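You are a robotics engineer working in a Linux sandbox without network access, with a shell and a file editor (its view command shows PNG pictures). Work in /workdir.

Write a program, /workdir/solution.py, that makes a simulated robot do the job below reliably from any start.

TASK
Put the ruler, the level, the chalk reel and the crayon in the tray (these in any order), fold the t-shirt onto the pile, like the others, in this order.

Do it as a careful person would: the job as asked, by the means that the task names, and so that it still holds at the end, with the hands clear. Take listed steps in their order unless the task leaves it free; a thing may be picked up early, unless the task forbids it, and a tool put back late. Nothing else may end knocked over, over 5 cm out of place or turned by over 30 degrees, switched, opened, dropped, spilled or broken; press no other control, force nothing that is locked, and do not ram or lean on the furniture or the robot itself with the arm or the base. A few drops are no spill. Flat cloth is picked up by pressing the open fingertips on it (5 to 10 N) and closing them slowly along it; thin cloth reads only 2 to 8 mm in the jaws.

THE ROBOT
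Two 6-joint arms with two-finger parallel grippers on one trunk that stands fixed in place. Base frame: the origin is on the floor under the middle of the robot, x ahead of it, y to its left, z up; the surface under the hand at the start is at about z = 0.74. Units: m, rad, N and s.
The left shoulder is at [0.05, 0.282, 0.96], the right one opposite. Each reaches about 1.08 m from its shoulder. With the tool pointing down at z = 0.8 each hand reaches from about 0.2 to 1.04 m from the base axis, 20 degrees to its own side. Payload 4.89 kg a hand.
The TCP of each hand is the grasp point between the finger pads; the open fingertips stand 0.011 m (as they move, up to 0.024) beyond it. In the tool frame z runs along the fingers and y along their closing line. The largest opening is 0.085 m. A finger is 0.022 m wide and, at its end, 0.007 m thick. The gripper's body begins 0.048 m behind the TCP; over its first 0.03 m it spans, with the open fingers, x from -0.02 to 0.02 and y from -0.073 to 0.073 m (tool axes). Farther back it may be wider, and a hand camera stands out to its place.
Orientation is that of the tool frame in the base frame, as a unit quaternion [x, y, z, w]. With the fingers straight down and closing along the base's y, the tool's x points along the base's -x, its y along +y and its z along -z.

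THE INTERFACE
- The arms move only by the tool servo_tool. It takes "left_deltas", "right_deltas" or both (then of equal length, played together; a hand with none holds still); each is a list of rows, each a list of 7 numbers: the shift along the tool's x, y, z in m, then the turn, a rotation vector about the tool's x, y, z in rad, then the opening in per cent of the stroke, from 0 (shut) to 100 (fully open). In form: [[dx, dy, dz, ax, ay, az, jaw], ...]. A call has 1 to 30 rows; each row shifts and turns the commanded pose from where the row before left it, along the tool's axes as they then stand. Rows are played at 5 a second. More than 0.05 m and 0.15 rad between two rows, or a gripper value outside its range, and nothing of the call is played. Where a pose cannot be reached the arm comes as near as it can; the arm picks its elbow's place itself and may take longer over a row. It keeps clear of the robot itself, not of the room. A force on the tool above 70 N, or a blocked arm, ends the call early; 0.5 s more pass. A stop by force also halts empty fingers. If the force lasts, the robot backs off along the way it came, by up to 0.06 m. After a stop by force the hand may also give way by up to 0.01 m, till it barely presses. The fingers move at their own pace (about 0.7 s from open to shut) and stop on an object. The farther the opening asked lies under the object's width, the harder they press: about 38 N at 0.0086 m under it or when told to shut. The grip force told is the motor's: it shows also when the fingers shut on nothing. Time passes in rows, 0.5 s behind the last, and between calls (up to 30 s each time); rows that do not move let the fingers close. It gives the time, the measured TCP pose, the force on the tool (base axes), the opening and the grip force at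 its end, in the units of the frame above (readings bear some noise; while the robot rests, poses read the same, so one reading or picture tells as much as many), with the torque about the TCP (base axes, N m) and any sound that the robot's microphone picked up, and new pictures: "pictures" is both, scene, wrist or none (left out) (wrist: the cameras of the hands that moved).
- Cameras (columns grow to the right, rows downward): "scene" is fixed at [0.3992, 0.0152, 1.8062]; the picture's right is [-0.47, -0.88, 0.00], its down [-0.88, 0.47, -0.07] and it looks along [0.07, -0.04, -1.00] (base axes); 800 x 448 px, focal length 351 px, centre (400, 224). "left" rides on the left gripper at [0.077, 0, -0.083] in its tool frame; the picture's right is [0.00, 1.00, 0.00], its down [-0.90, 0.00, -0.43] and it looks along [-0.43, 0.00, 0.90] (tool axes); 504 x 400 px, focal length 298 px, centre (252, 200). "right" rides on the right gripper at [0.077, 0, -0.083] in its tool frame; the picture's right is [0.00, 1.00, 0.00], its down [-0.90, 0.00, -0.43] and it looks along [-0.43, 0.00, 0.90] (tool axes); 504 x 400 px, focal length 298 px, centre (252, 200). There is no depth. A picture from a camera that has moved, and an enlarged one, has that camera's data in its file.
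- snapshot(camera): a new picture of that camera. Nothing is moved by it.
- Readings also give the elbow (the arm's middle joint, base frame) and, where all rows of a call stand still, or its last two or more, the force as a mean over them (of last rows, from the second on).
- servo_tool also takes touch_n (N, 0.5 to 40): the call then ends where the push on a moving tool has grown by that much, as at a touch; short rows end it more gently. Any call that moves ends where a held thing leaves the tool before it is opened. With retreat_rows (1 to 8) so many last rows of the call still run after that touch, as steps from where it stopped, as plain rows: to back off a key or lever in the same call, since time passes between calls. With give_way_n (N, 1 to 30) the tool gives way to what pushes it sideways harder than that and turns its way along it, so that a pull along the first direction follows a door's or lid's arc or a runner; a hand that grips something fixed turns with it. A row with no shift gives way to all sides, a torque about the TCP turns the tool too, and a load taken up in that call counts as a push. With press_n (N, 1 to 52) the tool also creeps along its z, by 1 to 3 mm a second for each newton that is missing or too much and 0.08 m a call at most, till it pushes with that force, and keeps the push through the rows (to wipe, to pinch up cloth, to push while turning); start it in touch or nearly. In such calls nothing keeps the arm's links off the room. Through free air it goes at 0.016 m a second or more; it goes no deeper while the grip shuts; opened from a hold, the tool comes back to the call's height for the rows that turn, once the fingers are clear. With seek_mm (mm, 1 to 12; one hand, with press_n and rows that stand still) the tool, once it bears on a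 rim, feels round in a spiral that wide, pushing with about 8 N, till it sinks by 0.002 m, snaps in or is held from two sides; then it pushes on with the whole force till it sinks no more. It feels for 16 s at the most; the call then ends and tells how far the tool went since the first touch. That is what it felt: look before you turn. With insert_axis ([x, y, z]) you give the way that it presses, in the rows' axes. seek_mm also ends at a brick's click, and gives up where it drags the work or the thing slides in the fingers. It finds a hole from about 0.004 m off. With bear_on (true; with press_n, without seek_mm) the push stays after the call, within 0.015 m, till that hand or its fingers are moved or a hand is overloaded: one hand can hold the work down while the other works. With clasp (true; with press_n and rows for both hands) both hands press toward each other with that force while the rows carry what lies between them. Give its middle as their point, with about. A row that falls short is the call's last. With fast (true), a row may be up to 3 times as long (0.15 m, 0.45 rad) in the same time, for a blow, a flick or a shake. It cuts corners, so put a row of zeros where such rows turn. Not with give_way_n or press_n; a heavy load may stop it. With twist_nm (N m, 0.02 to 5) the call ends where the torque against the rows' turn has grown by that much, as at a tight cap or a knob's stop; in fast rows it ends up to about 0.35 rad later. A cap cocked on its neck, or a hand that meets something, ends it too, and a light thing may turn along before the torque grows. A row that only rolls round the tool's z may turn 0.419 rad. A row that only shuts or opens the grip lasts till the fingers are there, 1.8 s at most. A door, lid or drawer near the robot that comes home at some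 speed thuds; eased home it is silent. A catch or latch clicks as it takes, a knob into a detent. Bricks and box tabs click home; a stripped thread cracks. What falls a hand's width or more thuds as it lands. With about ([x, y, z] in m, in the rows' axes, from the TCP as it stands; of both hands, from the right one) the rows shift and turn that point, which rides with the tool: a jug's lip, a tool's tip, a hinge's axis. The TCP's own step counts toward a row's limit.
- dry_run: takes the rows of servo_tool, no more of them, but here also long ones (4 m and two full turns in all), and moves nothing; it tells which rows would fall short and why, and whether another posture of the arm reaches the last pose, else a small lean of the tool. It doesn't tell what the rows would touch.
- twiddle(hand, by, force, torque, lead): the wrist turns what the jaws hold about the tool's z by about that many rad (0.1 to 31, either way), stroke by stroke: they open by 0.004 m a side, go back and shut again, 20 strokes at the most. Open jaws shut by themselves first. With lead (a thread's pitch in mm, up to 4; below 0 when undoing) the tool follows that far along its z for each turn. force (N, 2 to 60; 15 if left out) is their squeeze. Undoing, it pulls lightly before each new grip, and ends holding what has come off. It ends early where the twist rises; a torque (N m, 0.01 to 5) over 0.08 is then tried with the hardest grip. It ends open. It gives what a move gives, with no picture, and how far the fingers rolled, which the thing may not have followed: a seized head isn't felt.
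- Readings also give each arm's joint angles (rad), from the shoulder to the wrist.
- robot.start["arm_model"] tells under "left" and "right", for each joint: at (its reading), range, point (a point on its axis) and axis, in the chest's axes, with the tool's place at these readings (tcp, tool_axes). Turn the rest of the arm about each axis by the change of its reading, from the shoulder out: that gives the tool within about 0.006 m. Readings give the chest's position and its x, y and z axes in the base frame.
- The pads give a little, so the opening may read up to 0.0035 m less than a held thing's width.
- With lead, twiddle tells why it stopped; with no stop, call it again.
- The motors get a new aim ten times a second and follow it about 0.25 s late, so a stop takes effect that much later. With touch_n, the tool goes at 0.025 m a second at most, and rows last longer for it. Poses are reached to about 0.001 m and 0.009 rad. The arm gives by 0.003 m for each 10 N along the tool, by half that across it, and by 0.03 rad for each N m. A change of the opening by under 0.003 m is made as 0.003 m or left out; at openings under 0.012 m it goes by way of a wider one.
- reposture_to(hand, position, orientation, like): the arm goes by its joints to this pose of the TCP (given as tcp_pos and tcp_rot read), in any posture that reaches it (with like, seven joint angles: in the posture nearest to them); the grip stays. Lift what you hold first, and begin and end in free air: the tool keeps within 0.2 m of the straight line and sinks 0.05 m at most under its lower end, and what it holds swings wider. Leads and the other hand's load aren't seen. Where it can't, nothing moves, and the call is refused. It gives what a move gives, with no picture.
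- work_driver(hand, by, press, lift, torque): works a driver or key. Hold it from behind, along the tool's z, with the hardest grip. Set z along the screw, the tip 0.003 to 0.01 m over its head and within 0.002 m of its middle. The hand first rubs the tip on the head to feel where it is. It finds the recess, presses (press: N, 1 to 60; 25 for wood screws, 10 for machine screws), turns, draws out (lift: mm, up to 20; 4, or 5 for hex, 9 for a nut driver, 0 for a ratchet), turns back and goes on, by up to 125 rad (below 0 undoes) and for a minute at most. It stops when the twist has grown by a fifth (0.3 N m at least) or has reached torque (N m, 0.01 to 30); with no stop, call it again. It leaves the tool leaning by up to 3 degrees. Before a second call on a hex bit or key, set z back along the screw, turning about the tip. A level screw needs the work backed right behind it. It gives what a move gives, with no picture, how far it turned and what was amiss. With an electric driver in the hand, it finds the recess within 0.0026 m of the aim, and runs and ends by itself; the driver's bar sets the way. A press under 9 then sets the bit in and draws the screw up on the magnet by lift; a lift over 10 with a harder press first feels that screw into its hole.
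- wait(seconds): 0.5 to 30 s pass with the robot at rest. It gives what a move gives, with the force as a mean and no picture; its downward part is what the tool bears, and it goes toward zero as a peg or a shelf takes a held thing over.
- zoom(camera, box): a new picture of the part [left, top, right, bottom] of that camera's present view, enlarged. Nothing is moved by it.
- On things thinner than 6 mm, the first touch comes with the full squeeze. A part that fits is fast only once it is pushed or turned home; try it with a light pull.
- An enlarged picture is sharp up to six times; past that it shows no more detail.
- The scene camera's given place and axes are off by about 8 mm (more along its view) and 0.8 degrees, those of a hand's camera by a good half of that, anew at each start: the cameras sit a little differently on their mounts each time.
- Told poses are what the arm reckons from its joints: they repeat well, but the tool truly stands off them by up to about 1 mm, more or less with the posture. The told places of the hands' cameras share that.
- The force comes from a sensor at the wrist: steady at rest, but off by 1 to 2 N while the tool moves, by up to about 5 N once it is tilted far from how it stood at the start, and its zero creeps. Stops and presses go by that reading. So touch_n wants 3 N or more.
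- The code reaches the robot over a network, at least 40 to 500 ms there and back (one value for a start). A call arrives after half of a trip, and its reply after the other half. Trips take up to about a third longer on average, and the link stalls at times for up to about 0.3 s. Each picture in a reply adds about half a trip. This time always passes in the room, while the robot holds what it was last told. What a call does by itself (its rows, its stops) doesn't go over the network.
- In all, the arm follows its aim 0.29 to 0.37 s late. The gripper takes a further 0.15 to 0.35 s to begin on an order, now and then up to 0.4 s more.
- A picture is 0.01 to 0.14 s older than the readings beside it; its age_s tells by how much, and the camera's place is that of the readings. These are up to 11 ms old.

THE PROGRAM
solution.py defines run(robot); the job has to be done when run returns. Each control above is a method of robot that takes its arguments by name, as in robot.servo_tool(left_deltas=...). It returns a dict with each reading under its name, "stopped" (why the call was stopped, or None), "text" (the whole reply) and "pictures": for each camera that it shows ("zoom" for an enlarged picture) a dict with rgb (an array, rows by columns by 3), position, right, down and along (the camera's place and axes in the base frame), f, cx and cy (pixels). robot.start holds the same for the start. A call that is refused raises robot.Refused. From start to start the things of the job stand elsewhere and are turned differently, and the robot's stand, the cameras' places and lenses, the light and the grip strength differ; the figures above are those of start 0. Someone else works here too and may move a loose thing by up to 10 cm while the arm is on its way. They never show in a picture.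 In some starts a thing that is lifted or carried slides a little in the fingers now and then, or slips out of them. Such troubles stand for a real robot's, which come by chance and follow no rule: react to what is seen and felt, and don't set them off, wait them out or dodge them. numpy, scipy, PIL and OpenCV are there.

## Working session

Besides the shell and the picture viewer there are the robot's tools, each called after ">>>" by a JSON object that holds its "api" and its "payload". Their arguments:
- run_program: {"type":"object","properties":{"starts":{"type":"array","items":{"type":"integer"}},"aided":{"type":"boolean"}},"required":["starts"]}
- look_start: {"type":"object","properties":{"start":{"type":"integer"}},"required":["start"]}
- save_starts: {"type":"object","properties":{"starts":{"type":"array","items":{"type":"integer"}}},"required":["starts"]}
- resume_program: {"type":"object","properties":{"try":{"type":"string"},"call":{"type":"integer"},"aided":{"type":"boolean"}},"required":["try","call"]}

Start 0 reads:
time: 0.0
left_tcp_pos: [0.55, 0.2488, 1.0363]
left_tcp_rot: [0.0, 1.0, 0.0, 0.0]
left_force: [0.0, 0.0, 0.0]
left_moment: [0.0, 0.0, 0.0]
left_opening: 0.0851
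left_grip_force: 0.0
left_joint angles: [0.075, 0.056, 0.0, 1.789, 1.845, 1.571, 0.075]
left_elbow: [0.0829, 0.411, 1.3841]
right_tcp_pos: [0.5278, -0.1888, 1.068]
right_tcp_rot: [0.0, 1.0, 0.0, 0.0]
right_force: [0.0, 0.0, 0.0]
right_moment: [0.0, 0.0, 0.0]
right_opening: 0.0851
right_grip_force: 0.1
right_joint angles: [0.199, 0.045, 0.0, 1.716, 1.761, 1.571, 0.199]
right_elbow: [0.078, -0.4091, 1.385]
chest position: [0.0001, -0.0001, 0.9599]
chest axes: [[1.0, 0.0, 0.0], [0.0, 1.0, 0.0], [0.0, 0.0, 1.0]]
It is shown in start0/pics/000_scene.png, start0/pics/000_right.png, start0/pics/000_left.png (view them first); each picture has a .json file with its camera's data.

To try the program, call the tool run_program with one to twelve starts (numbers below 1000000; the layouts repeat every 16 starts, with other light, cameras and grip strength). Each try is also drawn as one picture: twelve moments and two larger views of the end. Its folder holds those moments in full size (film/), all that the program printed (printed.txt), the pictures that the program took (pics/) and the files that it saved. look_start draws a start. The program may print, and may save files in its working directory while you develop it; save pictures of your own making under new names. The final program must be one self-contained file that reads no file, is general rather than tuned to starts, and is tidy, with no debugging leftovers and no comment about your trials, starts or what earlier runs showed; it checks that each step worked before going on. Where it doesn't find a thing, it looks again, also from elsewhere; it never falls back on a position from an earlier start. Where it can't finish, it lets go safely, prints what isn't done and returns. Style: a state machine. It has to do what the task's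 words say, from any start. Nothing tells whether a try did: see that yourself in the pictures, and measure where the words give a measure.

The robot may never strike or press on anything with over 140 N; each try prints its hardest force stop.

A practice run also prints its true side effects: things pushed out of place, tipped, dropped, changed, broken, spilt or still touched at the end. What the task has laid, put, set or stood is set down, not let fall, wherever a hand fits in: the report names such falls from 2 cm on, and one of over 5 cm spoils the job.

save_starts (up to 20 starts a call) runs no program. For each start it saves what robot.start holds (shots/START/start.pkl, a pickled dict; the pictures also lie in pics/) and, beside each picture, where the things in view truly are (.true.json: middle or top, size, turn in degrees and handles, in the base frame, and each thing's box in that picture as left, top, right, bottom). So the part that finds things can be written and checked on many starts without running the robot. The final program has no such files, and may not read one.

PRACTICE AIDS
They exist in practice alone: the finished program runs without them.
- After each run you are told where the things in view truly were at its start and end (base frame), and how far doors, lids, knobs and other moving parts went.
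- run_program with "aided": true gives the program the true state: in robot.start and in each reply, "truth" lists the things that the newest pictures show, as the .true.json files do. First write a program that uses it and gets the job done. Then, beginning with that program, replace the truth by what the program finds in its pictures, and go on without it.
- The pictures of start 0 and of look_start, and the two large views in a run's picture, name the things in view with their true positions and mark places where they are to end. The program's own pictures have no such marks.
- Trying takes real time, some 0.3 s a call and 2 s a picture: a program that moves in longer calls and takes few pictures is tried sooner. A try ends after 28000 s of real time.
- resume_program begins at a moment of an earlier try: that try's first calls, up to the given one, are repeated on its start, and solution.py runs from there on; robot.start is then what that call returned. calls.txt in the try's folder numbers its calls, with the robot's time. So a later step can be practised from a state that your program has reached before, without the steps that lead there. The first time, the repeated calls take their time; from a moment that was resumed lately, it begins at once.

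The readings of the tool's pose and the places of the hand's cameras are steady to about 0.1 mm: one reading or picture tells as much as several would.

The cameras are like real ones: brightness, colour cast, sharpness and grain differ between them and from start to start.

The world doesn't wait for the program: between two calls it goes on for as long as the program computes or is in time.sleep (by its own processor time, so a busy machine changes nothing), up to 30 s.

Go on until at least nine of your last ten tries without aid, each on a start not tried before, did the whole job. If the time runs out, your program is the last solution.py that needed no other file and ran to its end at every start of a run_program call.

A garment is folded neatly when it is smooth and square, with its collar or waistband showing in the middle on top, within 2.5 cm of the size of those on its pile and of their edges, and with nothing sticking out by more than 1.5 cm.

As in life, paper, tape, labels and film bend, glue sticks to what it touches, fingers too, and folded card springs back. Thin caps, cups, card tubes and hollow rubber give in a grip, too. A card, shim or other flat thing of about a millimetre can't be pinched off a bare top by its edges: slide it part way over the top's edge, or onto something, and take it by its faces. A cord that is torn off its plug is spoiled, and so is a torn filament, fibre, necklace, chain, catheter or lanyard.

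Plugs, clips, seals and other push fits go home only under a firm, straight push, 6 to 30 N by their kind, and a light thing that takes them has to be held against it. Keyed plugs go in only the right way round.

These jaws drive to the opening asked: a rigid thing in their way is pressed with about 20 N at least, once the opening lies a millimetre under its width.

```bash
cd /workdir; ls -laR . | head -50; cat start0/pics/*.json; nproc; free -g; python3 -V; pip list 2>/dev/null
```

```text
.:
total 16
drwxr-xr-x  4 agent agent 4096 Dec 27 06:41 .
drwxr-xr-x 22 root  root  4096 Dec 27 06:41 ..
drwxr-xr-x  2 agent agent 4096 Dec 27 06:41 pics
drwxr-xr-x  3 agent agent 4096 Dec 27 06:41 start0

./pics:
total 8
drwxr-xr-x 2 agent agent 4096 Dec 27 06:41 .
drwxr-xr-x 4 agent agent 4096 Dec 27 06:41 ..

./start0:
total 12
drwxr-xr-x 3 agent agent 4096 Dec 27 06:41 .
drwxr-xr-x 4 agent agent 4096 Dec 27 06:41 ..
drwxr-xr-x 2 agent agent 4096 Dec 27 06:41 pics

./start0/pics:
total 1120
drwxr-xr-x 2 agent agent   4096 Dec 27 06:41 .
drwxr-xr-x 3 agent agent   4096 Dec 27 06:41 ..
-rw-r--r-- 1 agent agent    195 Jan  1  1970 000_left.json
-rw-r--r-- 1 agent agent 262219 Jan  1  1970 000_left.png
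-rw-r--r-- 1 agent agent    197 Jan  1  1970 000_right.json
-rw-r--r-- 1 agent agent 253984 Jan  1  1970 000_right.png
-rw-r--r-- 1 agent agent    199 Jan  1  1970 000_scene.json
-rw-r--r-- 1 agent agent 601572 Jan  1  1970 000_scene.png
{"position": [0.4733, 0.2493, 1.119], "right": [0.0012, 1.0, -0.0002], "down": [0.9024, -0.001, 0.4309], "along": [0.4309, -0.0007, -0.9024], "f": 297.6, "cx": 252.0, "cy": 200.0, "age_s": 0.022}{"position": [0.4501, -0.1887, 1.1512], "right": [0.0011, 1.0, 0.0003], "down": [0.9027, -0.0011, 0.4302], "along": [0.4302, -0.0001, -0.9027], "f": 297.6, "cx": 252.0, "cy": 200.0, "age_s": 0.039}{"position": [0.3992, 0.0152, 1.8062], "right": [-0.4739, -0.8806, 0.0], "down": [-0.8782, 0.4726, -0.0742], "along": [0.0653, -0.0352, -0.9972], "f": 351.3, "cx": 400.0, "cy": 224.0, "age_s": 0.116}2
               total        used        free      shared  buff/cache   available
Mem:               3           0           3           0           0           3
Swap:              0           0           0
Python 3.13.15
```

View /workdir/start0/pics/000_scene.png

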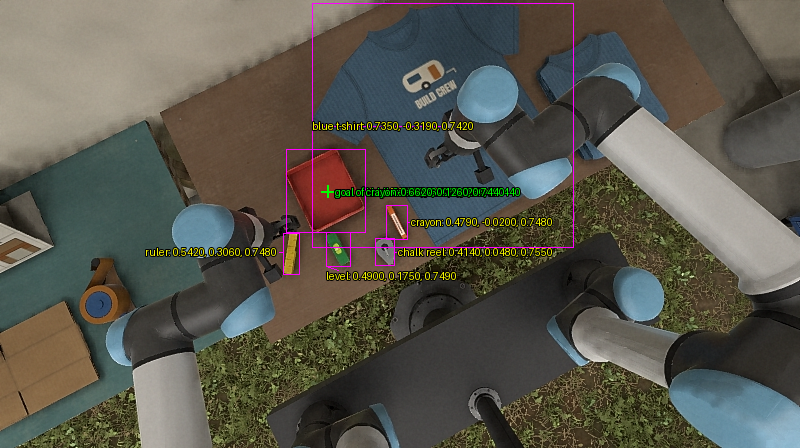

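View /workdir/start0/pics/000_left.png

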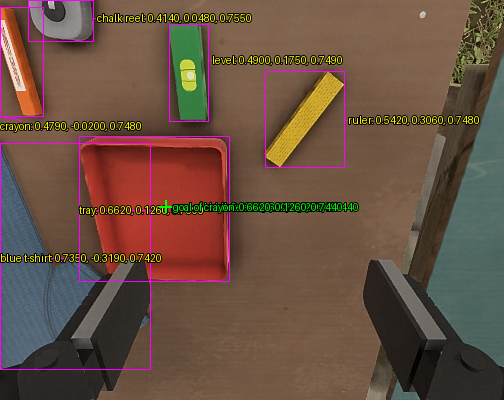

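View /workdir/start0/pics/000_right.png

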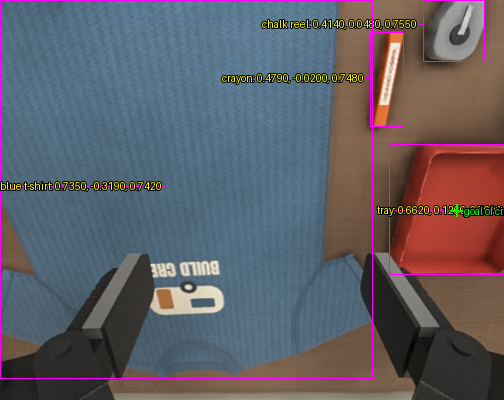

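>>> {"api": "save_starts", "payload": {"starts": [0,1,2,3,4,5,6,7,8,9,10,11,12,13,14,15]}}

```text
shots/0: start.pkl, pics/000_scene.true.json, pics/000_right.true.json, pics/000_left.true.json
shots/1: start.pkl, pics/000_scene.true.json, pics/000_right.true.json, pics/000_left.true.json
shots/2: start.pkl, pics/000_scene.true.json, pics/000_right.true.json, pics/000_left.true.json
shots/3: start.pkl, pics/000_scene.true.json, pics/000_right.true.json, pics/000_left.true.json
shots/4: start.pkl, pics/000_scene.true.json, pics/000_right.true.json, pics/000_left.true.json
shots/5: start.pkl, pics/000_scene.true.json, pics/000_right.true.json, pics/000_left.true.json
shots/6: start.pkl, pics/000_scene.true.json, pics/000_right.true.json, pics/000_left.true.json
shots/7: start.pkl, pics/000_scene.true.json, pics/000_right.true.json, pics/000_left.true.json
shots/8: start.pkl, pics/000_scene.true.json, pics/000_right.true.json, pics/000_left.true.json
shots/9: start.pkl, pics/000_scene.true.json, pics/000_right.true.json, pics/000_left.true.json
shots/10: start.pkl, pics/000_scene.true.json, pics/000_right.true.json, pics/000_left.true.json
shots/11: start.pkl, pics/000_scene.true.json, pics/000_right.true.json, pics/000_left.true.json
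shots/12: start.pkl, pics/000_scene.true.json, pics/000_right.true.json, pics/000_left.true.json
shots/13: start.pkl, pics/000_scene.true.json, pics/000_right.true.json, pics/000_left.true.json
shots/14: start.pkl, pics/000_scene.true.json, pics/000_right.true.json, pics/000_left.true.json
shots/15: start.pkl, pics/000_scene.true.json, pics/000_right.true.json, pics/000_left.true.json
```

```bash
cd /workdir; ls -R shots | head -40; python3 -c "
import numpy, scipy, cv2, PIL
print(numpy.__version__, scipy.__version__, cv2.__version__, PIL.__version__)
"; python3 -c "import matplotlib; print(matplotlib.__version__)"; python3 -c "import mujoco"; which gcc g++
```

```text
shots:
0
1
10
11
12
13
14
15
2
3
4
5
6
7
8
9

shots/0:
pics
start.pkl

shots/0/pics:
000_left.json
000_left.png
000_left.true.json
000_right.json
000_right.png
000_right.true.json
000_scene.json
000_scene.png
000_scene.true.json

shots/1:
pics
start.pkl

shots/1/pics:
000_left.json
000_left.png
2.3.5 1.16.1 4.12.0 12.3.0Traceback (most recent call last):
  File "<string>", line 1, in <module>
    import matplotlib; print(matplotlib.__version__)
    ^^^^^^^^^^^^^^^^^
ModuleNotFoundError: No module named 'matplotlib'
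which: no gcc in (/usr/local/sbin:/usr/local/bin:/usr/sbin:/usr/bin:/sbin:/bin)
which: no g++ in (/usr/local/sbin:/usr/local/bin:/usr/sbin:/usr/bin:/sbin:/bin)
```

```bash
cd /workdir; cat shots/0/pics/000_scene.true.json; echo; python3 -c "
import pickle
s=pickle.load(open('shots/0/start.pkl','rb'))
for k,v in s.items():
    if k=='pictures':
        for c,p in v.items(): print(c,{a:(b if a!='rgb' else b.shape) for a,b in p.items()})
    else: print(k,':',v)
"
mkdir -p v; python3 -c "
from PIL import Image
for g in range(4):
    im=Image.new('RGB',(1600,896))
    for i in range(4):
        im.paste(Image.open(f'shots/{g*4+i}/pics/000_scene.png'),((i%2)*800,(i//2)*448))
    im.save(f'v/scenes{g}.png')
"
```

```text
{"time_s": 0.0, "things": [{"name": "ruler", "centre": [0.542, 0.306, 0.748], "size": [0.12, 0.016, 0.024], "yaw": -35.0, "tilt": 90, "foot_top_z": [0.74, 0.756], "box": [283, 233, 299, 274]}, {"name": "tray", "top": [0.662, 0.126, 0.744], "size": [0.158, 0.188], "yaw": 89.0}, {"name": "level", "centre": [0.49, 0.175, 0.749], "size": [0.1, 0.032, 0.018], "yaw": 1.0, "tilt": 0, "foot_top_z": [0.74, 0.758], "box": [326, 232, 350, 266]}, {"name": "chalk reel", "centre": [0.414, 0.048, 0.755], "size": [0.08, 0.052, 0.03], "yaw": -6.0, "tilt": 0, "foot_top_z": [0.74, 0.77], "box": [375, 238, 394, 265]}, {"name": "crayon", "centre": [0.479, -0.02, 0.748], "size": [0.11, 0.016, 0.016], "yaw": 0.0, "tilt": 0, "foot_top_z": [0.74, 0.756], "box": [386, 205, 407, 239]}, {"name": "blue t-shirt", "centre": [0.735, -0.319, 0.742], "corners": [[0.355, -0.09, 0.742], [0.381, -0.587, 0.742], [0.927, -0.682, 0.742], [0.888, 0.061, 0.742]], "top_z": 0.747, "own_corners": [[0.355, -0.09, 0.742], [0.381, -0.587, 0.742], [0.936, -0.671, 0.741], [0.898, 0.052, 0.742]], "lies_open":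 1.0, "neck": [1.048, -0.303, 0.742], "box": [312, 3, 573, 247]}, {"name": "tray", "centre": [0.662, 0.126, 0.76], "size": [0.17, 0.2, 0.04], "yaw": -91.0, "tilt": 0, "foot_top_z": [0.74, 0.78], "box": [286, 149, 365, 232]}]}
stopped : None
text : time: 0.0
left_tcp_pos: [0.55, 0.2488, 1.0363]
left_tcp_rot: [0.0, 1.0, 0.0, 0.0]
left_force: [0.0, 0.0, 0.0]
left_moment: [0.0, 0.0, 0.0]
left_opening: 0.0851
left_grip_force: 0.0
left_joint angles: [0.075, 0.056, 0.0, 1.789, 1.845, 1.571, 0.075]
left_elbow: [0.0829, 0.411, 1.3841]
right_tcp_pos: [0.5278, -0.1888, 1.068]
right_tcp_rot: [0.0, 1.0, 0.0, 0.0]
right_force: [0.0, 0.0, 0.0]
right_moment: [0.0, 0.0, 0.0]
right_opening: 0.0851
right_grip_force: 0.1
right_joint angles: [0.199, 0.045, 0.0, 1.716, 1.761, 1.571, 0.199]
right_elbow: [0.078, -0.4091, 1.385]
chest position: [0.0001, -0.0001, 0.9599]
chest axes: [[1.0, 0.0, 0.0], [0.0, 1.0, 0.0], [0.0, 0.0, 1.0]]
time : 0.0
left_tcp_pos : [0.55, 0.2488, 1.0363]
left_tcp_rot : [0.0, 1.0, 0.0, 0.0]
left_force : [0.0, 0.0, 0.0]
left_moment : [0.0, 0.0, 0.0]
left_opening : 0.0851
left_grip_force : 0.0
left_joint angles : [0.075, 0.056, 0.0, 1.789, 1.845, 1.571, 0.075]
left_elbow : [0.0829, 0.411, 1.3841]
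right_tcp_pos : [0.5278, -0.1888, 1.068]
right_tcp_rot : [0.0, 1.0, 0.0, 0.0]
right_force : [0.0, 0.0, 0.0]
right_moment : [0.0, 0.0, 0.0]
right_opening : 0.0851
right_grip_force : 0.1
right_joint angles : [0.199, 0.045, 0.0, 1.716, 1.761, 1.571, 0.199]
right_elbow : [0.078, -0.4091, 1.385]
chest position : [0.0001, -0.0001, 0.9599]
chest axes : [[1.0, 0.0, 0.0], [0.0, 1.0, 0.0], [0.0, 0.0, 1.0]]
scene {'position': array([0.3992, 0.0152, 1.8062]), 'right': array([-0.4739, -0.8806,  0.    ]), 'down': array([-0.8782,  0.4726, -0.0742]), 'along': array([ 0.0653, -0.0352, -0.9972]), 'f': 351.3, 'cx': 400.0, 'cy': 224.0, 'age_s': 0.116, 'rgb': (448, 800, 3)}
right {'position': array([ 0.4501, -0.1887,  1.1512]), 'right': array([1.1e-03, 1.0e+00, 3.0e-04]), 'down': array([ 0.9027, -0.0011,  0.4302]), 'along': array([ 4.302e-01, -1.000e-04, -9.027e-01]), 'f': 297.6, 'cx': 252.0, 'cy': 200.0, 'age_s': 0.039, 'rgb': (400, 504, 3)}
left {'position': array([0.4733, 0.2493, 1.119 ]), 'right': array([ 1.2e-03,  1.0e+00, -2.0e-04]), 'down': array([ 0.9024, -0.001 ,  0.4309]), 'along': array([ 4.309e-01, -7.000e-04, -9.024e-01]), 'f': 297.6, 'cx': 252.0, 'cy': 200.0, 'age_s': 0.022, 'rgb': (400, 504, 3)}
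arm_model : {'left': {'at': [0.07487, 0.05637, 0.0, 1.78809, 1.84481, 1.5701, 0.07487], 'range': [[-2.96706, 2.96706], [-1.65806, 1.95477], [0.0, 0.0], [0.03491, 2.86234], [-1.15192, 4.76475], [-2.96706, 2.96706], [-3.05433, 3.05433]], 'point': [[0.06, 0.42, 0.0], [0.0497, 0.2824, 0.0], [0.0497, 0.2824, 0.0], [0.0833, 0.4112, 0.4243], [0.4597, 0.383, 0.3184], [0.4502, 0.2563, 0.3184], [0.5499, 0.2488, 0.2184]], 'axis': [[0.0, 0.0, -1.0], [0.0749, 0.9972, 0.0], [0.0, 0.0, 0.0], [0.0749, 0.9972, 0.0], [-0.0749, -0.9972, 0.0], [0.9972, -0.0749, 0.0004], [-0.0003, 0.0008, 1.0]], 'slides': [False, False, False, False, False, False, False], 'tcp': [0.55, 0.2487, 0.0764], 'tool_axes': [[-1.0, 0.0, -0.0003], [0.0, 1.0, -0.0008], [0.0003, -0.0008, -1.0]]}, 'right': {'at': [0.19932, 0.0459, 0.0, 1.71618, 1.76174, 1.57062, 0.19949], 'range': [[-2.96706, 2.96706], [-1.65806, 1.95477], [0.0, 0.0], [0.03491, 2.86234], [-1.15192, 4.76475], [-2.96706, 2.96706], [-3.05433, 3.05433]], 'point': [[0.06, -0.42, 0.0], [0.0327, -0.2847, 0.0], [0.0327, -0.2847, 0.0], [0.0777, -0.4093, 0.4246], [0.4549, -0.3331, 0.35], [0.4298, -0.2086, 0.35], [0.5278, -0.1888, 0.25]], 'axis': [[0.0, 0.0, 1.0], [-0.1981, 0.9802, 0.0], [0.0, 0.0, 0.0], [-0.1981, 0.9802, 0.0], [0.1981, -0.9802, 0.0], [-0.9802, -0.1981, 0.0003], [-0.0004, 0.0001, -1.0]], 'slides': [False, False, False, False, False, False, False], 'tcp': [0.5277, -0.1887, 0.1079], 'tool_axes': [[-1.0, 0.0001, 0.0004], [0.0001, 1.0, 0.0001], [-0.0004, 0.0001, -1.0]]}}
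```

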